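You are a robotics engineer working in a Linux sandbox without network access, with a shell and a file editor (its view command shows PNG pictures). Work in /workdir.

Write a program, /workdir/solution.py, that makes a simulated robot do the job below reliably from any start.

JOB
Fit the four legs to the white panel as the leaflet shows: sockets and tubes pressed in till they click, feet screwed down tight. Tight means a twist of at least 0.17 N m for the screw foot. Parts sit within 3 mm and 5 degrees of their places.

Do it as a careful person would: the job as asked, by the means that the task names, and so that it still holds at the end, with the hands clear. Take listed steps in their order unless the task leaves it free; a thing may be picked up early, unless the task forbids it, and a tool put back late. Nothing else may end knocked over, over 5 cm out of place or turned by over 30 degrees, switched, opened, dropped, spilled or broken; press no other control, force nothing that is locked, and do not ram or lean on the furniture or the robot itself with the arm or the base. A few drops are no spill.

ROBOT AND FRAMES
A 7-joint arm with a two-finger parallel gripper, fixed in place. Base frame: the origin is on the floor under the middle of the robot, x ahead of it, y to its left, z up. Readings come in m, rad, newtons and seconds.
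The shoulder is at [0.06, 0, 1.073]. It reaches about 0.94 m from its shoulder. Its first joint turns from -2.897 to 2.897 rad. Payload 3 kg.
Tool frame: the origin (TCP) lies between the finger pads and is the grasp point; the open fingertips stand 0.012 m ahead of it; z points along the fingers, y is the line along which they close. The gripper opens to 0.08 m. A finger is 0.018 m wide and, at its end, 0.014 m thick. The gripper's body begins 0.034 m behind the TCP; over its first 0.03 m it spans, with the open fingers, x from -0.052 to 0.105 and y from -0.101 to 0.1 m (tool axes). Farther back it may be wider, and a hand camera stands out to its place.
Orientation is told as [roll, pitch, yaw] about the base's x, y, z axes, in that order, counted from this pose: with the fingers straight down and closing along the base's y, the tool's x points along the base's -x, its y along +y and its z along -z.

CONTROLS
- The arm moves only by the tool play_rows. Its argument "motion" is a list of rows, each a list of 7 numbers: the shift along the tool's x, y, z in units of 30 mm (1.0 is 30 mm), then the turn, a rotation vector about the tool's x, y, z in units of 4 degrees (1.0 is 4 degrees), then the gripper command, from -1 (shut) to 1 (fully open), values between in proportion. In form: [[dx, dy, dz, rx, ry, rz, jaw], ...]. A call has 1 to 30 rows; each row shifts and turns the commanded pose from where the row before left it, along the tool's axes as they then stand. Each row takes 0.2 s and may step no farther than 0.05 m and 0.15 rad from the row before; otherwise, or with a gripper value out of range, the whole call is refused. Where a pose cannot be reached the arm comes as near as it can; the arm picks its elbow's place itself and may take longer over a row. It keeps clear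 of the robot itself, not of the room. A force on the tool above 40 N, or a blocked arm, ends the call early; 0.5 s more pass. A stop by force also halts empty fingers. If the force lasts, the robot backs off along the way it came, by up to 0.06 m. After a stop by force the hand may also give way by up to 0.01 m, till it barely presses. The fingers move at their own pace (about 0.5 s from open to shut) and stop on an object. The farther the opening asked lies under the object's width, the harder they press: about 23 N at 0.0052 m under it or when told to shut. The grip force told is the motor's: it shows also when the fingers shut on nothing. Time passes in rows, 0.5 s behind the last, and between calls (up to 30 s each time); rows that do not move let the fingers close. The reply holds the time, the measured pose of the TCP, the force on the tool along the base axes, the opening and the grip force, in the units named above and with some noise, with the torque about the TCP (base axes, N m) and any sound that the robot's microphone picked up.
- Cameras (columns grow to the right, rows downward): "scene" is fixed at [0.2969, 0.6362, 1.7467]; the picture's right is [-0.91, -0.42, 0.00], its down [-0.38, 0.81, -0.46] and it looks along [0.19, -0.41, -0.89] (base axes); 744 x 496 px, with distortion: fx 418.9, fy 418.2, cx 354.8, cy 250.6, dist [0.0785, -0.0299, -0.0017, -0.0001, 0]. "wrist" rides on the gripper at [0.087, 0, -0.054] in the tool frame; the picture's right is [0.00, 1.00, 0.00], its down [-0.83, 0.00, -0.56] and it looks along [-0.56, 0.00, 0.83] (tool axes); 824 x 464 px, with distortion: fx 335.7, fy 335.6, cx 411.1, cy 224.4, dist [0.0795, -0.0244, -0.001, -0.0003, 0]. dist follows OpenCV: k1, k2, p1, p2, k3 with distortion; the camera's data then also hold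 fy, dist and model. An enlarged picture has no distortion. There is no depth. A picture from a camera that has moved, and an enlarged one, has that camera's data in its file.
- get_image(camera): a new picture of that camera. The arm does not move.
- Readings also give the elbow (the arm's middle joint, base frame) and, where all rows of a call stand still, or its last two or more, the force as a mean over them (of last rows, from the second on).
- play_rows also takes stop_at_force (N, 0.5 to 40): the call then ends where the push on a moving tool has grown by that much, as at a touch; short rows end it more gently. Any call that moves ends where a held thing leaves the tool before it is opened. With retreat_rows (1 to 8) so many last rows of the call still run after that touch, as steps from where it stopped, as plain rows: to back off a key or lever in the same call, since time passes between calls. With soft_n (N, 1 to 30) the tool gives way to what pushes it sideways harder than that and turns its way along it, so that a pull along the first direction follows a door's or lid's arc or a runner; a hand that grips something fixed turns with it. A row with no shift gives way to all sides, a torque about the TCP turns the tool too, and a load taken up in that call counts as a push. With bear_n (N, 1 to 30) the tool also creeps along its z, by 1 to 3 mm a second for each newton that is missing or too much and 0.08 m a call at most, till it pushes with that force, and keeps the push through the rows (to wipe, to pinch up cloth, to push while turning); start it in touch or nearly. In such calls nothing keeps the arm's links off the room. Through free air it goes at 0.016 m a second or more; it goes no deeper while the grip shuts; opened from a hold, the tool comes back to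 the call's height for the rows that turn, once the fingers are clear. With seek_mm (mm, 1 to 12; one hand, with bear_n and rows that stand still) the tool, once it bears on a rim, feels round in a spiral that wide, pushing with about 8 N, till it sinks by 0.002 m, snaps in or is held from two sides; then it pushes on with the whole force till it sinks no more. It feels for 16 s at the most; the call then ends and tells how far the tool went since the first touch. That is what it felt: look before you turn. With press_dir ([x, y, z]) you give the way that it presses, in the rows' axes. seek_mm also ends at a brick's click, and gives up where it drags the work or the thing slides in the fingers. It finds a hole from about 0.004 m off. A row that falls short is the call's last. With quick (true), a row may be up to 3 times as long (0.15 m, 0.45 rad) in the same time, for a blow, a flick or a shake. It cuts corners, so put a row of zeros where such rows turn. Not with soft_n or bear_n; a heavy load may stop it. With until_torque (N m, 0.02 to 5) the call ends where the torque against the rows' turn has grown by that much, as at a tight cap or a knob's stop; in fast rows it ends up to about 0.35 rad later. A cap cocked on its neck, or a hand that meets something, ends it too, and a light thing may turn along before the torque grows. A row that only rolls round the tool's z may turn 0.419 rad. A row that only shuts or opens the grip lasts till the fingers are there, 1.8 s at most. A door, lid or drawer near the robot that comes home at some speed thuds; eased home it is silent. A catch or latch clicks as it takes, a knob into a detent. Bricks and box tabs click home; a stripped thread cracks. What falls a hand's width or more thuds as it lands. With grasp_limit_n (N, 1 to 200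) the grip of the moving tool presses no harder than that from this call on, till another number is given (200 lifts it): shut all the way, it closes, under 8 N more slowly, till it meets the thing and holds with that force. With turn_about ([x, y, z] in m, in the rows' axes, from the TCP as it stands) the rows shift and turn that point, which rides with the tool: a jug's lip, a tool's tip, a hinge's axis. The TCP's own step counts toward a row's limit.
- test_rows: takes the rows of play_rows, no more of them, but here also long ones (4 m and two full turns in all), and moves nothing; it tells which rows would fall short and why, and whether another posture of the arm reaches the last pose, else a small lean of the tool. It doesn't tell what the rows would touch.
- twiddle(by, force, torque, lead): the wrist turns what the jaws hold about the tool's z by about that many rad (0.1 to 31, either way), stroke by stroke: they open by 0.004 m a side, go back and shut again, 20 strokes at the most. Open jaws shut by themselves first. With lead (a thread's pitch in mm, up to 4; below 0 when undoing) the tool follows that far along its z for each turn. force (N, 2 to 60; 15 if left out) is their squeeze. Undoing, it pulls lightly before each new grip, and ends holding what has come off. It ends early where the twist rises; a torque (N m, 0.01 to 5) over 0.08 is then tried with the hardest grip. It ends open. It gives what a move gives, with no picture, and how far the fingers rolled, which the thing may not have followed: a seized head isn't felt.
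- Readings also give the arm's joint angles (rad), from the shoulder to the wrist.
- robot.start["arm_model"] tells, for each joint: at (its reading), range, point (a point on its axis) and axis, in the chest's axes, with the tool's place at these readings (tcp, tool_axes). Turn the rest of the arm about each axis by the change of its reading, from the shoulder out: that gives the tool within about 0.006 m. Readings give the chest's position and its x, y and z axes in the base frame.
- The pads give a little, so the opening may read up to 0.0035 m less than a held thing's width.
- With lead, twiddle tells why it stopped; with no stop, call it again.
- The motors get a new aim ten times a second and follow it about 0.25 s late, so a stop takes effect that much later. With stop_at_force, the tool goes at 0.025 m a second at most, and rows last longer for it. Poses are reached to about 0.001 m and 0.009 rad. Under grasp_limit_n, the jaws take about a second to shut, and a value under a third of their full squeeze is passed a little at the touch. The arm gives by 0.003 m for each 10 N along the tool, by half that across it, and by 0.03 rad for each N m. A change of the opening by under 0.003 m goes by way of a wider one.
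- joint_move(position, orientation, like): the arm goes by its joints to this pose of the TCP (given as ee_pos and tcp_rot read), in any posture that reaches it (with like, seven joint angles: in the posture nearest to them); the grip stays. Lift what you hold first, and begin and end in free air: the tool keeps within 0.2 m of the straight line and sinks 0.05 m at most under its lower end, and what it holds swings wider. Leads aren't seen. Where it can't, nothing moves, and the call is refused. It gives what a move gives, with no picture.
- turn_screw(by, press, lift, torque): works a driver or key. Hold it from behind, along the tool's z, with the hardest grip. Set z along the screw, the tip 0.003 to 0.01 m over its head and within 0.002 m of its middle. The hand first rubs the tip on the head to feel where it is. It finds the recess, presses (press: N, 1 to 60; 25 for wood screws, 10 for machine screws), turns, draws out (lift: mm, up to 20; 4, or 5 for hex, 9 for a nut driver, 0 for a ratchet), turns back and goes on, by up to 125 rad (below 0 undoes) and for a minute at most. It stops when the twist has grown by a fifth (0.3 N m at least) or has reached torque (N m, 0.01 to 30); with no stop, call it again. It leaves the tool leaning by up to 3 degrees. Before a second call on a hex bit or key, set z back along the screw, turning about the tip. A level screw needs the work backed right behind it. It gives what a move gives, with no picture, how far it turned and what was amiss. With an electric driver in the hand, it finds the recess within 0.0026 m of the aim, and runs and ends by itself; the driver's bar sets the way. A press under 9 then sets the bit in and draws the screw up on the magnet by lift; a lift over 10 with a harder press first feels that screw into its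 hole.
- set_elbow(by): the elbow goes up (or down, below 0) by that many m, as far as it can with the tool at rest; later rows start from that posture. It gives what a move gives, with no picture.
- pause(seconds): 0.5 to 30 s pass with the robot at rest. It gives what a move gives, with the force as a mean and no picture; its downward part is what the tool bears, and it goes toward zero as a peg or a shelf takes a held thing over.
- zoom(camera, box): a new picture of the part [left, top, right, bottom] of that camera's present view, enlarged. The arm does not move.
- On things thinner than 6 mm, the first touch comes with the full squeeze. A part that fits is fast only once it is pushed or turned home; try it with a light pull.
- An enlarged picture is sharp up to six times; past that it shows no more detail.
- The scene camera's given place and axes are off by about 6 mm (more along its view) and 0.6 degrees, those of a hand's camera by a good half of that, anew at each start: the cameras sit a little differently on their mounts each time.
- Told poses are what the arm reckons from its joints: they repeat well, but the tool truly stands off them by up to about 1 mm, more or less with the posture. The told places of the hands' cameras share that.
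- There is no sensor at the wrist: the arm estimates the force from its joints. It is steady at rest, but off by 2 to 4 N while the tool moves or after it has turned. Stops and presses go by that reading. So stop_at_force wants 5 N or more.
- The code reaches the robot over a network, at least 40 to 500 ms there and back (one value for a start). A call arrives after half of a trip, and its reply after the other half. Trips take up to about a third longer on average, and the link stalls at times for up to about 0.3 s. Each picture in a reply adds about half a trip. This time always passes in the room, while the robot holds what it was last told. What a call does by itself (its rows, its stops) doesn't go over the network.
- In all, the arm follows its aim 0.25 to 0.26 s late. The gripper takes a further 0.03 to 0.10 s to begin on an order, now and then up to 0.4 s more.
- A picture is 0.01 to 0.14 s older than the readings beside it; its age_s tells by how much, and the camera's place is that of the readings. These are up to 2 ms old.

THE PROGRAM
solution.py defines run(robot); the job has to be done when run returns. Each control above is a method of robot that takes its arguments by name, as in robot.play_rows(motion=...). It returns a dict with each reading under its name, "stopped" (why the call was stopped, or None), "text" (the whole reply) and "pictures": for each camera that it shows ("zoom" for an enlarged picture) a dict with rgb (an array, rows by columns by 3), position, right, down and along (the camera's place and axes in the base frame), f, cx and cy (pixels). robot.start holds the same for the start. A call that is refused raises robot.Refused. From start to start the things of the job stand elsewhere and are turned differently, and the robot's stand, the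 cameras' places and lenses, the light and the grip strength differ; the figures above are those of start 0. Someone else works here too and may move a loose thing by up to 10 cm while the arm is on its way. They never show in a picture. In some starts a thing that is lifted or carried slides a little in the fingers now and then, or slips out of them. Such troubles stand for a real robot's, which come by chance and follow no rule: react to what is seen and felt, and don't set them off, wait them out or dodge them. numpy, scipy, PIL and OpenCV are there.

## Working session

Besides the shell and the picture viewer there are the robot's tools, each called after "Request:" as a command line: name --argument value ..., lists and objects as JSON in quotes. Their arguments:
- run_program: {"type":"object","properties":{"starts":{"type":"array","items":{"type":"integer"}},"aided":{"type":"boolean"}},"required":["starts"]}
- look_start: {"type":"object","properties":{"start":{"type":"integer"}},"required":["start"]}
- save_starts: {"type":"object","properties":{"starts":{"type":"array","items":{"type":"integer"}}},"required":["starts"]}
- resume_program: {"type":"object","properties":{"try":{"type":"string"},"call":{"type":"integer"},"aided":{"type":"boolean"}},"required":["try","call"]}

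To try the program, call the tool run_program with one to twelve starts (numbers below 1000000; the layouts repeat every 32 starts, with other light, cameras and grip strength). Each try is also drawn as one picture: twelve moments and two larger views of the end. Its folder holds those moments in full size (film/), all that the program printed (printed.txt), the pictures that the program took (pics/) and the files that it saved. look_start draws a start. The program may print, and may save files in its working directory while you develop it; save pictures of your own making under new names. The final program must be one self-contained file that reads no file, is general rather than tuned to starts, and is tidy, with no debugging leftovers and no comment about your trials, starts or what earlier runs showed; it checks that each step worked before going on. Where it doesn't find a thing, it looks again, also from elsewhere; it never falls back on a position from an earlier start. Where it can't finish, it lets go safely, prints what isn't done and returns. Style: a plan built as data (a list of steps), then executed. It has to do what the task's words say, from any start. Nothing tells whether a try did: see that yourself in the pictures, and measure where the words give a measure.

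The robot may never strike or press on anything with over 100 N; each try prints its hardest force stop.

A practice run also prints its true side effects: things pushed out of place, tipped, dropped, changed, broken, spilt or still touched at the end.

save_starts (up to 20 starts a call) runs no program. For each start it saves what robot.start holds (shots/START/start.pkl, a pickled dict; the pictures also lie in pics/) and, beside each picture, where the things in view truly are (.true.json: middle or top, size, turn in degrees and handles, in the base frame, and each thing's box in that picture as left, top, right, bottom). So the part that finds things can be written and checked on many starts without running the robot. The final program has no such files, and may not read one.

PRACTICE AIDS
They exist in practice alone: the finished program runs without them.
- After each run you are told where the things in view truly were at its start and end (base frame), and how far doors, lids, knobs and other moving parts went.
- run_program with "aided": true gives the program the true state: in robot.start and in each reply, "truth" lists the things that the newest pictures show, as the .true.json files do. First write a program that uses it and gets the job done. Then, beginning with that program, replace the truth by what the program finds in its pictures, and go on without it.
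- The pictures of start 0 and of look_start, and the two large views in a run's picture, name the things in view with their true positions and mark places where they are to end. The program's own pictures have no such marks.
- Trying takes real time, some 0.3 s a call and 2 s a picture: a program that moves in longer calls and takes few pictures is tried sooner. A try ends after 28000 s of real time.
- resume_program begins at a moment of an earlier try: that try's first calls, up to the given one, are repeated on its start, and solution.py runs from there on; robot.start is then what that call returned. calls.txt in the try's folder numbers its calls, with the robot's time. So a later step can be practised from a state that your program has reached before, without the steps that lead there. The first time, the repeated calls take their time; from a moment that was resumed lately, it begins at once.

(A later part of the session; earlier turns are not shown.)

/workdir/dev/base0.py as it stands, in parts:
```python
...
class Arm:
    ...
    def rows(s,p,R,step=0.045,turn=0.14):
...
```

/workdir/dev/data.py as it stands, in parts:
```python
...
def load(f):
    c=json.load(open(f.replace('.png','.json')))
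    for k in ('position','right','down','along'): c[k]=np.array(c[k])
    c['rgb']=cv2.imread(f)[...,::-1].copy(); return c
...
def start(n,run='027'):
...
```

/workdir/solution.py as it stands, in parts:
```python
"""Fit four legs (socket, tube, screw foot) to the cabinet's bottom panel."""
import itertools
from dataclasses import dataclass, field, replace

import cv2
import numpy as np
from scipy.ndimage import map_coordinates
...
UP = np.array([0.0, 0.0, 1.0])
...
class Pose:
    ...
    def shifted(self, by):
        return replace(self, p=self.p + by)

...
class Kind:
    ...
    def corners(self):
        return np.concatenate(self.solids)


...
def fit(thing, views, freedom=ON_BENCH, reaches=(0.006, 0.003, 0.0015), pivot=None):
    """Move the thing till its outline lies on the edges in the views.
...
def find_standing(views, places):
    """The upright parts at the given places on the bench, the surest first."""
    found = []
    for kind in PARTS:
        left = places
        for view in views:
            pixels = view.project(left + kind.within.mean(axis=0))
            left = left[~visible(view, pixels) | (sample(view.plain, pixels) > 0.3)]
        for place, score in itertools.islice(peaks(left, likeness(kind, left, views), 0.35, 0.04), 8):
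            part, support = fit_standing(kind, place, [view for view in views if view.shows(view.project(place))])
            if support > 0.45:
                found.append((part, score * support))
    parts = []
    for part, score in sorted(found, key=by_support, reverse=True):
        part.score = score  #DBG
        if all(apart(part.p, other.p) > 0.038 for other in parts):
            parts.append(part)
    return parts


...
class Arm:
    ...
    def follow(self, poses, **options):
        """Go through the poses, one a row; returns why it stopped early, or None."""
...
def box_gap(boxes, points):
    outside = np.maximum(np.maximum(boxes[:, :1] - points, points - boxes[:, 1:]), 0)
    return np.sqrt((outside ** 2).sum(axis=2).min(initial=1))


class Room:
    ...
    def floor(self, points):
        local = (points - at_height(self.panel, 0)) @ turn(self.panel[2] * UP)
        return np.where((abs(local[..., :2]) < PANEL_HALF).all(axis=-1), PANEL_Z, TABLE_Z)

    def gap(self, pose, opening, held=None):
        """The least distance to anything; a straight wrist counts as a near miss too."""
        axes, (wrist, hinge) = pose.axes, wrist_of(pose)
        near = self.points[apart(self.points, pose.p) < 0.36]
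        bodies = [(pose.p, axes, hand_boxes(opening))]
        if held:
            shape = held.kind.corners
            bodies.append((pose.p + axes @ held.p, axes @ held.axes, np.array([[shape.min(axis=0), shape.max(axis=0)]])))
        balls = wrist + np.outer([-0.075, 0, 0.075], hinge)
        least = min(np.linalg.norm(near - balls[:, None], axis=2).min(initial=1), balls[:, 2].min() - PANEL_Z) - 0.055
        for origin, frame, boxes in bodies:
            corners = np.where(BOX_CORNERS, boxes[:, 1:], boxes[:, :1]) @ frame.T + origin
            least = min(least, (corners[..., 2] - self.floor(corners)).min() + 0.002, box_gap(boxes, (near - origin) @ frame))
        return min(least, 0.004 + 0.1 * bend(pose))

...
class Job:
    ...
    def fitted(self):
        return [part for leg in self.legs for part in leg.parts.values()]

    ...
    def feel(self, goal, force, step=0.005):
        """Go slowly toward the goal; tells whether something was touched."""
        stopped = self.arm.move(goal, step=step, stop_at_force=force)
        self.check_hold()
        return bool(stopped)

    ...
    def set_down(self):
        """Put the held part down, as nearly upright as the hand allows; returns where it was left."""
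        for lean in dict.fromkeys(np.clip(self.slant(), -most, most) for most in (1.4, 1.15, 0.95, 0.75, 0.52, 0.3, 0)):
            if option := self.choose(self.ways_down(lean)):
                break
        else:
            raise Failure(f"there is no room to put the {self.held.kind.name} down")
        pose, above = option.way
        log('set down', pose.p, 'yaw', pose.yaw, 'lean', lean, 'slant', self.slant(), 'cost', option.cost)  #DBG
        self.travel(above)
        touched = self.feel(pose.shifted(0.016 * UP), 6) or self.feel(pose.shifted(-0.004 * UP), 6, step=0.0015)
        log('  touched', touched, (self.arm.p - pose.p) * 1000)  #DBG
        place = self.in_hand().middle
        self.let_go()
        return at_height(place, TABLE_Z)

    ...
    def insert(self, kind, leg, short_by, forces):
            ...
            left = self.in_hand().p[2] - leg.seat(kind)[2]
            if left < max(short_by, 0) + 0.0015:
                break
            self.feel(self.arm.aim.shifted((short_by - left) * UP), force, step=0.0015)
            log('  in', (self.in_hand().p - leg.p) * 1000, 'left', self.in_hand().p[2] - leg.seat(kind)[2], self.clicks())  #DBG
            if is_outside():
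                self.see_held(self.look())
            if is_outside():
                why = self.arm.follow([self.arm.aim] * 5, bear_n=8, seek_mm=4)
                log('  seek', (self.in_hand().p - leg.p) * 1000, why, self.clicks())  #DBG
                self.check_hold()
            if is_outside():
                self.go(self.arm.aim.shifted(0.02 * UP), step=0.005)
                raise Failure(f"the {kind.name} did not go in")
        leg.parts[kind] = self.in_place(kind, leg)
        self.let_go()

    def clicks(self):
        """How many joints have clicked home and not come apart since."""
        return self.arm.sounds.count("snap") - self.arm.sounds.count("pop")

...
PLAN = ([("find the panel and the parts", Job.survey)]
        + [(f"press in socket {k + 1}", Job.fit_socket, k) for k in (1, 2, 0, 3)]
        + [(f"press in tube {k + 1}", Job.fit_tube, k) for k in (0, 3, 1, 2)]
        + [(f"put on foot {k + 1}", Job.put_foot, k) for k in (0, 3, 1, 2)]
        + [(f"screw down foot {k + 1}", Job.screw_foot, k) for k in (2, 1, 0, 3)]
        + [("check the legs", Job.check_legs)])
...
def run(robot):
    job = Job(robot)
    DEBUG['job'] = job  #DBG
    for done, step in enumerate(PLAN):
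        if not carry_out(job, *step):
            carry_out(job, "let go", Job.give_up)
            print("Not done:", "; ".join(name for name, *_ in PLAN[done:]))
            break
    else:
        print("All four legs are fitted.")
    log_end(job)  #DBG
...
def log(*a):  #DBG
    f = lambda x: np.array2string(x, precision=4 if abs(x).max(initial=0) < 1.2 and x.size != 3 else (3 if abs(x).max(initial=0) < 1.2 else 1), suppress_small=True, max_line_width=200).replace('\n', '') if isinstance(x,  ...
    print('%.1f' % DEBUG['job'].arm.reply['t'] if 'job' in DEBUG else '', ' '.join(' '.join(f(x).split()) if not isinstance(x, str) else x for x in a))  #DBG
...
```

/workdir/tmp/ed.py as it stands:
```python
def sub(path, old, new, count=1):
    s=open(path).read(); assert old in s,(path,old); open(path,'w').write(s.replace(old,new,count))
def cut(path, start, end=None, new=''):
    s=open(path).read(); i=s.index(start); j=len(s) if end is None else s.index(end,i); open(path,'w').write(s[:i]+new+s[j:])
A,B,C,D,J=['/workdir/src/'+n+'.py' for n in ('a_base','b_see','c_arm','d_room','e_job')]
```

```bash
cd /workdir && python - <<'E'
exec(open('tmp/ed.py').read())
sub(J, '''        touched = self.feel(pose.shifted(0.016 * UP), 6) or self.feel(pose.shifted(-0.004 * UP), 6, step=0.0015)
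        log('  touched', touched, (self.arm.p - pose.p) * 1000)  #DBG
''', '''        if not self.feel(pose.shifted(0.016 * UP), 6):
            self.feel(pose.shifted(-0.004 * UP), 6, step=0.0015)
        log('  touched', (self.arm.p - pose.p) * 1000)  #DBG
''')
sub(J, "why = self.arm.follow([self.arm.aim] * 5", "self.arm.follow([self.arm.aim] * 5")
sub(J, "* 1000, why, self.clicks())", "* 1000, self.arm.reply['stopped'], self.clicks())")
sub(B, '''    for part, score in sorted(found, key=by_support, reverse=True):
        part.score = score  #DBG
''', '''    for part, _ in sorted(found, key=by_support, reverse=True):
        part.score = _  #DBG
''')
sub(J, '''        print("All four legs are fitted.")''', '''        print("All four legs are fitted. Joints that sprang and were pressed home again:", job.arm.sounds.count("pop"))''')
E
cat > final.sh <<'E'
cd /workdir; cat src/[a-e]_*.py | grep -v '#DBG$' > solution.py; python -m py_compile solution.py
E
bash final.sh; wc -l solution.py; awk 'length>120{print FILENAME": "FNR": "length": "$0}' solution.py; python -m pyflakes solution.py 2>&1 | head; python -m pycodestyle --max-line-length=120 solution.py 2>&1 | head -5; grep -n -i -E "DBG|DEBUG|log\(|truth|open\(" solution.py; python - <<'E'
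import pickle,glob
import numpy as np
v=[pickle.load(open(f,'rb')) for f in glob.glob('/workdir/shots/*/start.pkl')]
c=np.array([s['chest position'] for s in v]); print(len(v),c.min(0),c.max(0))
E
```

```text
1406 solution.py
solution.py: 518: 123:             fits = sorted((fit(guess, views, freedom, (0.012, 0.006, 0.003, 0.0015)) for guess in guesses), key=by_support)
solution.py: 652: 122:         """End any drift of pose and posture at the goal: by the joints, or by rows where things are too near for that."""
solution.py: 740: 121:             bodies.append((pose.p + axes @ held.p, axes @ held.axes, np.array([[shape.min(axis=0), shape.max(axis=0)]])))
solution.py: 745: 126:             least = min(least, (corners[..., 2] - self.floor(corners)).min() + 0.002, box_gap(boxes, (near - origin) @ frame))
python3.13: No module named pyflakes
python3.13: No module named pycodestyle
303:    return np.log((rgb[..., 0] + 4) / (rgb[..., 2] + 4))
398:    red = np.log(colour[..., 0] ** (1 / 2.2) + 6)
32 [-1.0000e-04 -1.0000e-04  1.0728e+00] [3.0000e-04 2.0000e-04 1.0732e+00]
```

```bash
cd /workdir && python - <<'E'
exec(open('tmp/ed.py').read())
sub(B, '''            fits = sorted((fit(guess, views, freedom, (0.012, 0.006, 0.003, 0.0015)) for guess in guesses), key=by_support)
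''', '''            fits = [fit(guess, views, freedom, (0.012, 0.006, 0.003, 0.0015)) for guess in guesses]
            fits.sort(key=by_support)
''')
sub(C, '"""End any drift of pose and posture at the goal: by the joints, or by rows where things are too near for that."""', '"""End any drift of pose and posture at the goal, in free air: by the joints, or failing that by rows."""')
sub(D, '''            shape = held.kind.corners
            bodies.append((pose.p + axes @ held.p, axes @ held.axes, np.array([[shape.min(axis=0), shape.max(axis=0)]])))
''', '''            box = [held.kind.corners.min(axis=0), held.kind.corners.max(axis=0)]
            bodies.append((pose.p + axes @ held.p, axes @ held.axes, np.array([box])))
''')
sub(D, '''            least = min(least, (corners[..., 2] - self.floor(corners)).min() + 0.002, box_gap(boxes, (near - origin) @ frame))
''', '''            height = (corners[..., 2] - self.floor(corners)).min()
            least = min(least, height + 0.002, box_gap(boxes, (near - origin) @ frame))
''')
E
bash final.sh; awk 'length>120' solution.py; python - <<'E'
import ast,collections
t=ast.parse(open('/workdir/solution.py').read())
used=collections.Counter()
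for n in ast.walk(t):
    if isinstance(n,ast.Name) and isinstance(n.ctx,ast.Load): used[n.id]+=1
    if isinstance(n,ast.Attribute) and isinstance(n.ctx,ast.Load): used[n.attr]+=1
for n in ast.walk(t):
    if isinstance(n,(ast.FunctionDef,ast.ClassDef)) and not used[n.name]: print('unused def',n.name)
    if isinstance(n,ast.alias) and not used[(n.asname or n.name)]: print('unused import',n.name)
    if isinstance(n,ast.Attribute) and isinstance(n.ctx,ast.Store) and not used[n.attr]: print('unused attr',n.attr)
    if isinstance(n,ast.Name) and isinstance(n.ctx,ast.Store) and not used[n.id] and n.id!='_': print('unused',n.id,n.lineno)
    if isinstance(n,ast.FunctionDef):
        L={m.id for m in ast.walk(n) if isinstance(m,ast.Name) and isinstance(m.ctx,ast.Load)}
        for m in ast.walk(n):
            if isinstance(m,ast.Name) and isinstance(m.ctx,ast.Store) and m.id not in L and m.id!='_': print('local',n.name,m.id)
            if isinstance(m,ast.arg) and m.arg not in L and m.arg!='self': print('arg',n.name,m.arg)
E
grep -n -A3 -B3 "^def run" solution.py | head -30; tail -14 solution.py; cp solution.py tmp/final_1.py
```

```text
unused def run
unused def __init__
unused def __init__
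unused def __init__
unused def __init__
1397-    return False
1398-
1399-
1400:def run(robot):
1401-    job = Job(robot)
1402-    for done, step in enumerate(PLAN):
1403-        if not carry_out(job, *step):
        except (Failure, job.robot.Refused) as trouble:
            print(f"{name}: {trouble}")
    return False


def run(robot):
    job = Job(robot)
    for done, step in enumerate(PLAN):
        if not carry_out(job, *step):
            carry_out(job, "let go", Job.give_up)
            print("Not done:", "; ".join(name for name, *_ in PLAN[done:]))
            break
    else:
        print("All four legs are fitted. Joints that sprang and were pressed home again:", job.arm.sounds.count("pop"))
```

```bash
cd /workdir && python - <<'E'
exec(open('tmp/ed.py').read())
sub(A, '''"""Fit four legs (socket, tube, screw foot) to the cabinet's bottom panel."""''', '''"""Fit four legs (socket, tube, screw foot) to the cabinet's bottom panel.

The hand's camera is calibrated on the panel's holes, and the parts are found by fitting their outlines to its
pictures. A socket or tube counts as home when its click is heard, a foot when the wrist feels it stop.
PLAN, at the end, lists the steps; one that fails is tried again after a new look over the bench.
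"""''')
E
bash final.sh; cp solution.py tmp/final_1.py
```

```text
(no output)
```

Request:
run_program --starts '[1027,1028,1029,1030,1031,1032,1033,1034,1035,1036,1037,1038]'

```text
start 1027: the program ran to its end; ended at 1312 s after 597 calls; force stops 0; side effects: none; picture: runs/083_start1027/film.png
truly, at the start (base frame, m): leg socket middle [0.504, 0.302, 0.758], turned -93.0 degrees; leg tube middle [0.856, -0.165, 0.784], turned 177.0 degrees; screw foot middle [0.513, -0.318, 0.756], turned 22.0 degrees; leg socket middle [0.533, 0.472, 0.758], turned -53.0 degrees; leg tube middle [0.825, -0.255, 0.784], turned 158.0 degrees; screw foot middle [0.647, -0.391, 0.756], turned -82.0 degrees; leg socket middle [0.76, 0.264, 0.758], turned 152.0 degrees; leg tube middle [0.561, -0.401, 0.784], turned -92.0 degrees; screw foot middle [0.609, -0.28, 0.756], turned -163.0 degrees; leg socket middle [0.653, 0.312, 0.758], turned -146.0 degrees; leg tube middle [0.569, -0.489, 0.784], turned 25.0 degrees; screw foot middle [0.76, -0.367, 0.756], turned -163.0 degrees
truly, at the end (base frame, m): leg socket middle [0.566, 0.128, 0.766], turned -91.0 degrees; leg tube middle [0.566, -0.128, 0.807], turned -150.0 degrees; screw foot middle [0.726, -0.128, 0.851], turned 163.0 degrees; leg socket middle [0.566, -0.128, 0.766], turned -90.0 degrees; leg tube middle [0.726, -0.128, 0.807], turned -72.0 degrees; screw foot middle [0.726, 0.128, 0.851], turned -132.0 degrees; leg socket middle [0.726, 0.128, 0.766], turned -1.0 degrees; leg tube middle [0.566, 0.128, 0.807], turned -95.0 degrees; screw foot middle [0.566, 0.128, 0.851], turned -178.0 degrees; leg socket middle [0.726, -0.128, 0.766], turned -91.0 degrees; leg tube middle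 [0.726, 0.128, 0.807], turned -16.0 degrees; screw foot middle [0.566, -0.128, 0.851], turned -91.0 degrees; bottom panel middle [0.646, 0.0, 0.749], turned -90.0 degrees
All four legs are fitted. Joints that sprang and were pressed home again: 4

start 1028: the program ran to its end; ended at 1267 s after 572 calls; force stops 0; side effects: none; picture: runs/083_start1028/film.png
truly, at the start (base frame, m): leg socket middle [0.407, 0.267, 0.758], turned 172.0 degrees; leg tube middle [0.766, -0.272, 0.784], turned -159.0 degrees; screw foot middle [0.415, -0.028, 0.756], turned -55.0 degrees; leg socket middle [0.672, 0.383, 0.758], turned -178.0 degrees; leg tube middle [0.497, -0.473, 0.784], turned -99.0 degrees; screw foot middle [0.662, -0.457, 0.756], turned 58.0 degrees; leg socket middle [0.524, 0.389, 0.758], turned -51.0 degrees; leg tube middle [0.661, -0.182, 0.784], turned 13.0 degrees; screw foot middle [0.773, -0.037, 0.756], turned -174.0 degrees; leg socket middle [0.676, 0.308, 0.758], turned -92.0 degrees; leg tube middle [0.415, -0.342, 0.784], turned -101.0 degrees; screw foot middle [0.689, -0.356, 0.756], turned -56.0 degrees; bottom panel middle [0.596, 0.05, 0.749], turned -90.0 degrees
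truly, at the end (base frame, m): leg socket middle [0.517, 0.178, 0.766], turned 179.0 degrees; leg tube middle [0.677, 0.178, 0.807], turned 155.0 degrees; screw foot middle [0.516, -0.078, 0.851], turned 2.0 degrees; leg socket middle [0.516, -0.078, 0.766], turned 89.0 degrees; leg tube middle [0.676, -0.078, 0.807], turned 57.0 degrees; screw foot middle [0.517, 0.178, 0.851], turned 51.0 degrees; leg socket middle [0.676, -0.078, 0.766], turned 179.0 degrees; leg tube middle [0.516, -0.078, 0.807], turned 97.0 degrees; screw foot middle [0.676, -0.078, 0.851], turned -44.0 degrees; leg socket middle [0.677, 0.178, 0.766], turned 89.0 degrees; leg tube middle [0.517, 0.178, 0.807], turned -101.0 degrees; screw foot middle [0.677, 0.178, 0.851], turned -94.0 degrees; bottom panel middle [0.596, 0.05, 0.749], turned -90.0 degrees
All four legs are fitted. Joints that sprang and were pressed home again: 4

start 1029: the program ran to its end; ended at 1269 s after 670 calls; force stops 0; side effects: none; picture: runs/083_start1029/film.png
truly, at the start (base frame, m): leg socket middle [0.589, 0.463, 0.758], turned 177.0 degrees; leg tube middle [0.878, -0.112, 0.784], turned -17.0 degrees; screw foot middle [0.646, -0.169, 0.756], turned 150.0 degrees; leg socket middle [0.516, 0.187, 0.758], turned -178.0 degrees; leg tube middle [0.791, -0.3, 0.784], turned 115.0 degrees; screw foot middle [0.542, -0.262, 0.756], turned -30.0 degrees; leg socket middle [0.652, 0.382, 0.758], turned -5.0 degrees; leg tube middle [0.898, -0.184, 0.784], turned 176.0 degrees; screw foot middle [0.541, -0.408, 0.756], turned 35.0 degrees; leg socket middle [0.605, 0.549, 0.758], turned 92.0 degrees; leg tube middle [0.896, -0.273, 0.784], turned 20.0 degrees; screw foot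 middle [0.667, -0.279, 0.756], turned 87.0 degrees; bottom panel middle [0.696, 0.1, 0.749], turned -90.0 degrees
truly, at the end (base frame, m): leg socket middle [0.776, -0.028, 0.766], turned 179.0 degrees; leg tube middle [0.616, 0.228, 0.807], turned -48.0 degrees; screw foot middle [0.776, 0.228, 0.851], turned 96.0 degrees; leg socket middle [0.616, 0.228, 0.766], turned 179.0 degrees; leg tube middle [0.776, 0.228, 0.807], turned 64.0 degrees; screw foot middle [0.616, -0.028, 0.851], turned 43.0 degrees; leg socket middle [0.776, 0.228, 0.766], turned 89.0 degrees; leg tube middle [0.776, -0.028, 0.807], turned -20.0 degrees; screw foot middle [0.616, 0.228, 0.851], turned 37.0 degrees; leg socket middle [0.616, -0.028, 0.766], turned 89.0 degrees; leg tube middle [0.616, -0.028, 0.807], turned 47.0 degrees; screw foot middle [0.776, -0.028, 0.851], turned -144.0 degrees; bottom panel middle [0.696, 0.1, 0.749], turned -90.0 degrees
press in socket 2: the parts are no longer where they were
All four legs are fitted. Joints that sprang and were pressed home again: 4

start 1030: the program ran to its end; ended at 1722 s after 785 calls; force stops 0; side effects: none; picture: runs/083_start1030/film.png
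truly, at the start (base frame, m): leg socket middle [0.561, 0.016, 0.758], turned 90.0 degrees; leg tube middle [0.121, -0.495, 0.784], turned 38.0 degrees; screw foot middle [0.192, -0.741, 0.756], turned -86.0 degrees; leg socket middle [0.732, 0.081, 0.758], turned -63.0 degrees; leg tube middle [0.319, -0.547, 0.784], turned 105.0 degrees; screw foot middle [0.142, -0.615, 0.756], turned 99.0 degrees; leg socket middle [0.733, -0.222, 0.758], turned 18.0 degrees; leg tube middle [0.276, -0.698, 0.784], turned -49.0 degrees; screw foot middle [0.225, -0.412, 0.756], turned 71.0 degrees; leg socket middle [0.679, -0.085, 0.758], turned -15.0 degrees; leg tube middle [0.279, -0.597, 0.784], turned 45.0 degrees; screw foot middle [0.129, -0.391, 0.756], turned -37.0 degrees; bottom panel middle [0.421, -0.28, 0.749], turned -135.0 degrees; leaflet middle [0.672, -0.534, 0.873], turned -137.0 degrees
truly, at the end (base frame, m): leg socket middle [0.455, -0.133, 0.766], turned 44.0 degrees; leg tube middle [0.568, -0.246, 0.807], turned 10.0 degrees; screw foot middle [0.455, -0.133, 0.851], turned -102.0 degrees; leg socket middle [0.274, -0.313, 0.766], turned -135.0 degrees; leg tube middle [0.274, -0.313, 0.807], turned 174.0 degrees; screw foot middle [0.568, -0.246, 0.851], turned 59.0 degrees; leg socket middle [0.568, -0.246, 0.766], turned 134.0 degrees; leg tube middle [0.455, -0.133, 0.807], turned 162.0 degrees; screw foot middle [0.274, -0.313, 0.851], turned 35.0 degrees; leg socket middle [0.387, -0.427, 0.766], turned 45.0 degrees; leg tube middle [0.387, -0.427, 0.807], turned -166.0 degrees; screw foot middle [0.387, -0.427, 0.851], turned 106.0 degrees; bottom panel middle [0.421, -0.28, 0.749], turned -135.0 degrees
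press in socket 2: the socket slipped out of the fingers
press in socket 3: the parts are no longer where they were
press in tube 1: the tube slipped out of the fingers
All four legs are fitted. Joints that sprang and were pressed home again: 6

start 1031: the program ran to its end; ended at 1134 s after 588 calls; force stops 0; side effects: none; picture: runs/083_start1031/film.png
truly, at the start (base frame, m): leg socket middle [0.645, 0.476, 0.758], turned 77.0 degrees; leg tube middle [0.789, -0.091, 0.784], turned 30.0 degrees; screw foot middle [0.419, -0.215, 0.756], turned 107.0 degrees; leg socket middle [0.398, 0.434, 0.758], turned -153.0 degrees; leg tube middle [0.792, -0.232, 0.784], turned 159.0 degrees; screw foot middle [0.589, -0.086, 0.756], turned 50.0 degrees; leg socket middle [0.363, 0.248, 0.758], turned 119.0 degrees; leg tube middle [0.575, -0.203, 0.784], turned 105.0 degrees; screw foot middle [0.496, -0.113, 0.756], turned 131.0 degrees; leg socket middle [0.483, 0.494, 0.758], turned -172.0 degrees; leg tube middle [0.672, -0.185, 0.784], turned -125.0 degrees; screw foot middle [0.536, -0.359, 0.756], turned 65.0 degrees; bottom panel middle [0.546, 0.15, 0.749], turned -90.0 degrees
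truly, at the end (base frame, m): leg socket middle [0.465, 0.022, 0.766], turned -1.0 degrees; leg tube middle [0.626, 0.277, 0.807], turned -29.0 degrees; screw foot middle [0.465, 0.022, 0.851], turned -179.0 degrees; leg socket middle [0.625, 0.021, 0.766], turned -91.0 degrees; leg tube middle [0.625, 0.021, 0.807], turned -78.0 degrees; screw foot middle [0.466, 0.278, 0.851], turned 62.0 degrees; leg socket middle [0.466, 0.278, 0.766], turned 89.0 degrees; leg tube middle [0.466, 0.278, 0.807], turned 86.0 degrees; screw foot middle [0.625, 0.021, 0.851], turned -99.0 degrees; leg socket middle [0.626, 0.277, 0.766], turned -1.0 degrees; leg tube middle [0.465, 0.022, 0.807], turned -71.0 degrees; screw foot middle [0.626, 0.277, 0.851], turned 36.0 degrees; bottom panel middle [0.546, 0.149, 0.749], turned -90.0 degrees
All four legs are fitted. Joints that sprang and were pressed home again: 4

start 1032: the program ran to its end; ended at 1310 s after 625 calls; force stops 0; side effects: none; picture: runs/083_start1032/film.png
truly, at the start (base frame, m): leg socket middle [0.597, 0.406, 0.758], turned 2.0 degrees; leg tube middle [0.766, -0.356, 0.784], turned -171.0 degrees; screw foot middle [0.491, -0.26, 0.756], turned -99.0 degrees; leg socket middle [0.401, 0.283, 0.758], turned -18.0 degrees; leg tube middle [0.435, -0.338, 0.784], turned 126.0 degrees; screw foot middle [0.444, -0.454, 0.756], turned -110.0 degrees; leg socket middle [0.5, 0.287, 0.758], turned -168.0 degrees; leg tube middle [0.647, -0.249, 0.784], turned -89.0 degrees; screw foot middle [0.631, -0.347, 0.756], turned 16.0 degrees; leg socket middle [0.733, 0.285, 0.758], turned 26.0 degrees; leg tube middle [0.664, -0.424, 0.784], turned 19.0 degrees; screw foot middle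 [0.579, -0.274, 0.756], turned 89.0 degrees; bottom panel middle [0.596, 0.0, 0.749], turned -90.0 degrees
truly, at the end (base frame, m): leg socket middle [0.516, -0.128, 0.766], turned -1.0 degrees; leg tube middle [0.516, -0.128, 0.807], turned -101.0 degrees; screw foot middle [0.516, -0.128, 0.851], turned -16.0 degrees; leg socket middle [0.516, 0.128, 0.766], turned -91.0 degrees; leg tube middle [0.516, 0.128, 0.807], turned 117.0 degrees; screw foot middle [0.676, 0.128, 0.851], turned -150.0 degrees; leg socket middle [0.676, 0.128, 0.766], turned 89.0 degrees; leg tube middle [0.676, -0.128, 0.807], turned 40.0 degrees; screw foot middle [0.516, 0.128, 0.851], turned -1.0 degrees; leg socket middle [0.676, -0.128, 0.766], turned -91.0 degrees; leg tube middle [0.676, 0.128, 0.807], turned -33.0 degrees; screw foot middle [0.676, -0.128, 0.851], turned -129.0 degrees; bottom panel middle [0.596, 0.0, 0.749], turned -90.0 degrees
put on foot 4: the parts are no longer where they were
All four legs are fitted. Joints that sprang and were pressed home again: 5

start 1033: the program ran to its end; ended at 1216 s after 625 calls; force stops 0; side effects: none; picture: runs/083_start1033/film.png
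truly, at the start (base frame, m): leg socket middle [0.677, 0.359, 0.758], turned 172.0 degrees; leg tube middle [0.42, -0.001, 0.784], turned -66.0 degrees; screw foot middle [0.554, -0.416, 0.756], turned 92.0 degrees; leg socket middle [0.557, 0.357, 0.758], turned 175.0 degrees; leg tube middle [0.875, -0.236, 0.784], turned 11.0 degrees; screw foot middle [0.497, -0.233, 0.756], turned -82.0 degrees; leg socket middle [0.648, 0.443, 0.758], turned 22.0 degrees; leg tube middle [0.646, -0.164, 0.784], turned -95.0 degrees; screw foot middle [0.425, -0.22, 0.756], turned -167.0 degrees; leg socket middle [0.692, 0.567, 0.758], turned 0.0 degrees; leg tube middle [0.829, -0.109, 0.784], turned 51.0 degrees; screw foot middle [0.569, -0.194, 0.756], turned 82.0 degrees; bottom panel middle [0.596, 0.1, 0.749], turned -90.0 degrees
truly, at the end (base frame, m): leg socket middle [0.676, -0.029, 0.766], turned -91.0 degrees; leg tube middle [0.676, -0.029, 0.807], turned 46.0 degrees; screw foot middle [0.676, 0.227, 0.851], turned 67.0 degrees; leg socket middle [0.676, 0.227, 0.766], turned -1.0 degrees; leg tube middle [0.516, -0.028, 0.807], turned 97.0 degrees; screw foot middle [0.676, -0.029, 0.851], turned 54.0 degrees; leg socket middle [0.516, -0.028, 0.766], turned 180.0 degrees; leg tube middle [0.676, 0.227, 0.807], turned -147.0 degrees; screw foot middle [0.516, -0.028, 0.851], turned -93.0 degrees; leg socket middle [0.516, 0.228, 0.766], turned -91.0 degrees; leg tube middle [0.516, 0.228, 0.807], turned -1.0 degrees; screw foot middle [0.516, 0.228, 0.851], turned 59.0 degrees; bottom panel middle [0.596, 0.1, 0.749], turned -90.0 degrees
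All four legs are fitted. Joints that sprang and were pressed home again: 5

start 1034: the program ran to its end; ended at 1271 s after 690 calls; force stops 0; side effects: none; picture: runs/083_start1034/film.png
truly, at the start (base frame, m): leg socket middle [0.539, 0.422, 0.758], turned 89.0 degrees; leg tube middle [0.581, -0.129, 0.784], turned -165.0 degrees; screw foot middle [0.44, -0.177, 0.756], turned -47.0 degrees; leg socket middle [0.792, 0.342, 0.758], turned -50.0 degrees; leg tube middle [0.422, -0.013, 0.784], turned 126.0 degrees; screw foot middle [0.673, -0.158, 0.756], turned -91.0 degrees; leg socket middle [0.438, 0.469, 0.758], turned -30.0 degrees; leg tube middle [0.517, -0.11, 0.784], turned -174.0 degrees; screw foot middle [0.632, -0.316, 0.756], turned 0.0 degrees; leg socket middle [0.536, 0.654, 0.758], turned -24.0 degrees; leg tube middle [0.773, -0.331, 0.784], turned 80.0 degrees; screw foot middle [0.552, -0.33, 0.756], turned 148.0 degrees; bottom panel middle [0.596, 0.15, 0.749], turned -90.0 degrees
truly, at the end (base frame, m): leg socket middle [0.516, 0.022, 0.766], turned -91.0 degrees; leg tube middle [0.676, 0.278, 0.807], turned 143.0 degrees; screw foot middle [0.516, 0.022, 0.851], turned 20.0 degrees; leg socket middle [0.676, 0.278, 0.766], turned 89.0 degrees; leg tube middle [0.516, 0.022, 0.807], turned 166.0 degrees; screw foot middle [0.676, 0.278, 0.851], turned -144.0 degrees; leg socket middle [0.676, 0.022, 0.766], turned 89.0 degrees; leg tube middle [0.516, 0.278, 0.807], turned 153.0 degrees; screw foot middle [0.516, 0.278, 0.851], turned -11.0 degrees; leg socket middle [0.516, 0.278, 0.766], turned -91.0 degrees; leg tube middle [0.676, 0.022, 0.807], turned -147.0 degrees; screw foot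 middle [0.676, 0.022, 0.851], turned -74.0 degrees; bottom panel middle [0.596, 0.15, 0.749], turned -90.0 degrees
press in socket 2: the socket slipped out of the fingers
press in socket 1: the parts are no longer where they were
All four legs are fitted. Joints that sprang and were pressed home again: 4

start 1035: the program ran to its end; ended at 1307 s after 711 calls; force stops 0; side effects: none; picture: runs/083_start1035/film.png
truly, at the start (base frame, m): leg socket middle [0.479, 0.466, 0.758], turned 30.0 degrees; leg tube middle [0.41, -0.3, 0.784], turned -109.0 degrees; screw foot middle [0.429, -0.208, 0.756], turned 68.0 degrees; leg socket middle [0.517, 0.332, 0.758], turned 81.0 degrees; leg tube middle [0.663, -0.38, 0.784], turned 1.0 degrees; screw foot middle [0.832, -0.326, 0.756], turned 100.0 degrees; leg socket middle [0.416, 0.079, 0.758], turned 109.0 degrees; leg tube middle [0.828, -0.254, 0.784], turned -93.0 degrees; screw foot middle [0.518, -0.233, 0.756], turned -152.0 degrees; leg socket middle [0.726, 0.361, 0.758], turned 84.0 degrees; leg tube middle [0.741, -0.24, 0.784], turned -59.0 degrees; screw foot middle [0.535, -0.379, 0.756], turned -167.0 degrees; bottom panel middle [0.596, 0.05, 0.749], turned -90.0 degrees; leaflet middle [0.892, 0.055, 0.873], turned -81.0 degrees
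truly, at the end (base frame, m): leg socket middle [0.676, -0.078, 0.766], turned 89.0 degrees; leg tube middle [0.676, -0.078, 0.807], turned 42.0 degrees; screw foot middle [0.676, -0.078, 0.851], turned -153.0 degrees; leg socket middle [0.676, 0.178, 0.766], turned -1.0 degrees; leg tube middle [0.516, 0.178, 0.807], turned -7.0 degrees; screw foot middle [0.516, -0.078, 0.851], turned 164.0 degrees; leg socket middle [0.516, 0.178, 0.766], turned 90.0 degrees; leg tube middle [0.516, -0.078, 0.807], turned 13.0 degrees; screw foot middle [0.516, 0.178, 0.851], turned -168.0 degrees; leg socket middle [0.516, -0.078, 0.766], turned 89.0 degrees; leg tube middle [0.676, 0.178, 0.807], turned -106.0 degrees; screw foot middle [0.676, 0.178, 0.851], turned 169.0 degrees; bottom panel middle [0.596, 0.05, 0.749], turned -90.0 degrees
press in tube 3: the tube slipped out of the fingers
put on foot 2: the foot slipped out of the fingers
All four legs are fitted. Joints that sprang and were pressed home again: 4

start 1036: the program ran to its end; ended at 1485 s after 674 calls; force stops 0; side effects: none; picture: runs/083_start1036/film.png
truly, at the start (base frame, m): leg socket middle [0.365, 0.066, 0.758], turned -100.0 degrees; leg tube middle [0.355, -0.022, 0.784], turned -49.0 degrees; screw foot middle [0.435, -0.174, 0.756], turned -5.0 degrees; leg socket middle [0.435, 0.442, 0.758], turned -54.0 degrees; leg tube middle [0.569, -0.163, 0.784], turned 140.0 degrees; screw foot middle [0.579, -0.413, 0.756], turned -63.0 degrees; leg socket middle [0.359, 0.195, 0.758], turned -85.0 degrees; leg tube middle [0.807, -0.149, 0.784], turned 95.0 degrees; screw foot middle [0.524, -0.27, 0.756], turned 102.0 degrees; leg socket middle [0.533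, 0.585, 0.758], turned 46.0 degrees; leg tube middle [0.439, -0.312, 0.784], turned 3.0 degrees; screw foot middle [0.719, -0.185, 0.756], turned 122.0 degrees; bottom panel middle [0.546, 0.1, 0.749], turned -90.0 degrees
truly, at the end (base frame, m): leg socket middle [0.466, 0.228, 0.766], turned 179.0 degrees; leg tube middle [0.466, -0.028, 0.807], turned 1.0 degrees; screw foot middle [0.466, -0.028, 0.851], turned 59.0 degrees; leg socket middle [0.466, -0.028, 0.766], turned 89.0 degrees; leg tube middle [0.466, 0.228, 0.807], turned 108.0 degrees; screw foot middle [0.626, 0.228, 0.851], turned -96.0 degrees; leg socket middle [0.626, 0.228, 0.766], turned -91.0 degrees; leg tube middle [0.626, 0.228, 0.807], turned 38.0 degrees; screw foot middle [0.626, -0.028, 0.851], turned -114.0 degrees; leg socket middle [0.626, -0.028, 0.766], turned 89.0 degrees; leg tube middle [0.626, -0.028, 0.807], turned 147.0 degrees; screw foot middle [0.466, 0.228, 0.851], turned 92.0 degrees; bottom panel middle [0.546, 0.1, 0.749], turned -90.0 degrees
press in tube 4: the tube slipped out of the fingers
screw down foot 3: the arm stopped on its way (stopped in row 24: the held thing left the tool; the commanded pose is now the measured one)
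All four legs are fitted. Joints that sprang and were pressed home again: 4

start 1037: the program ran to its end; ended at 1274 s after 685 calls; force stops 0; side effects: none; picture: runs/083_start1037/film.png
truly, at the start (base frame, m): leg socket middle [0.474, 0.334, 0.758], turned -25.0 degrees; leg tube middle [0.412, -0.012, 0.784], turned 59.0 degrees; screw foot middle [0.42, -0.202, 0.756], turned 2.0 degrees; leg socket middle [0.677, 0.401, 0.758], turned 19.0 degrees; leg tube middle [0.695, -0.306, 0.784], turned -92.0 degrees; screw foot middle [0.508, -0.228, 0.756], turned 152.0 degrees; leg socket middle [0.613, 0.295, 0.758], turned -100.0 degrees; leg tube middle [0.702, -0.218, 0.784], turned -155.0 degrees; screw foot middle [0.882, -0.185, 0.756], turned -175.0 degrees; leg socket middle [0.56, 0.51, 0.758], turned 149.0 degrees; leg tube middle [0.587, -0.245, 0.784], turned -142.0 degrees; screw foot middle [0.554, -0.345, 0.756], turned 100.0 degrees; bottom panel middle [0.596, 0.05, 0.749], turned -90.0 degrees
truly, at the end (base frame, m): leg socket middle [0.516, 0.178, 0.766], turned -91.0 degrees; leg tube middle [0.516, -0.078, 0.807], turned 106.0 degrees; screw foot middle [0.676, -0.078, 0.851], turned 147.0 degrees; leg socket middle [0.516, -0.078, 0.766], turned -1.0 degrees; leg tube middle [0.676, 0.178, 0.807], turned -136.0 degrees; screw foot middle [0.516, 0.178, 0.851], turned 137.0 degrees; leg socket middle [0.676, 0.178, 0.766], turned -1.0 degrees; leg tube middle [0.516, 0.178, 0.807], turned -180.0 degrees; screw foot middle [0.516, -0.078, 0.851], turned -96.0 degrees; leg socket middle [0.676, -0.078, 0.766], turned 179.0 degrees; leg tube middle [0.676, -0.078, 0.807], turned 2.0 degrees; screw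 foot middle [0.676, 0.178, 0.851], turned 69.0 degrees; bottom panel middle [0.596, 0.05, 0.749], turned -90.0 degrees
screw down foot 1: the arm stopped on its way (stopped in row 3: the held thing left the tool; the commanded pose is now the measured one)
All four legs are fitted. Joints that sprang and were pressed home again: 5

start 1038: the program ran to its end; ended at 1127 s after 582 calls; force stops 0; side effects: none; picture: runs/083_start1038/film.png
truly, at the start (base frame, m): leg socket middle [0.634, 0.344, 0.758], turned 111.0 degrees; leg tube middle [0.501, -0.324, 0.784], turned 157.0 degrees; screw foot middle [0.361, -0.112, 0.756], turned 7.0 degrees; leg socket middle [0.441, 0.369, 0.758], turned 92.0 degrees; leg tube middle [0.414, -0.358, 0.784], turned -14.0 degrees; screw foot middle [0.684, -0.399, 0.756], turned -119.0 degrees; leg socket middle [0.461, 0.243, 0.758], turned 67.0 degrees; leg tube middle [0.4, -0.272, 0.784], turned 178.0 degrees; screw foot middle [0.488, -0.237, 0.756], turned -136.0 degrees; leg socket middle [0.517, 0.514, 0.758], turned -79.0 degrees; leg tube middle [0.693, -0.291, 0.784], turned 45.0 degrees; screw foot middle [0.583, -0.338, 0.756], turned 76.0 degrees
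truly, at the end (base frame, m): leg socket middle [0.625, -0.128, 0.766], turned 179.0 degrees; leg tube middle [0.465, 0.128, 0.807], turned 147.0 degrees; screw foot middle [0.465, -0.128, 0.851], turned 71.0 degrees; leg socket middle [0.625, 0.128, 0.766], turned -1.0 degrees; leg tube middle [0.625, 0.128, 0.807], turned -60.0 degrees; screw foot middle [0.465, 0.128, 0.851], turned -127.0 degrees; leg socket middle [0.465, 0.128, 0.766], turned -1.0 degrees; leg tube middle [0.465, -0.128, 0.807], turned -101.0 degrees; screw foot middle [0.625, -0.128, 0.851], turned -130.0 degrees; leg socket middle [0.465, -0.128, 0.766], turned -91.0 degrees; leg tube middle [0.625, -0.128, 0.807], turned 178.0 degrees; screw foot middle [0.625, 0.128, 0.851], turned 18.0 degrees; bottom panel middle [0.545, 0.0, 0.749], turned -90.0 degrees
press in socket 3: the parts are no longer where they were
All four legs are fitted. Joints that sprang and were pressed home again: 4
```

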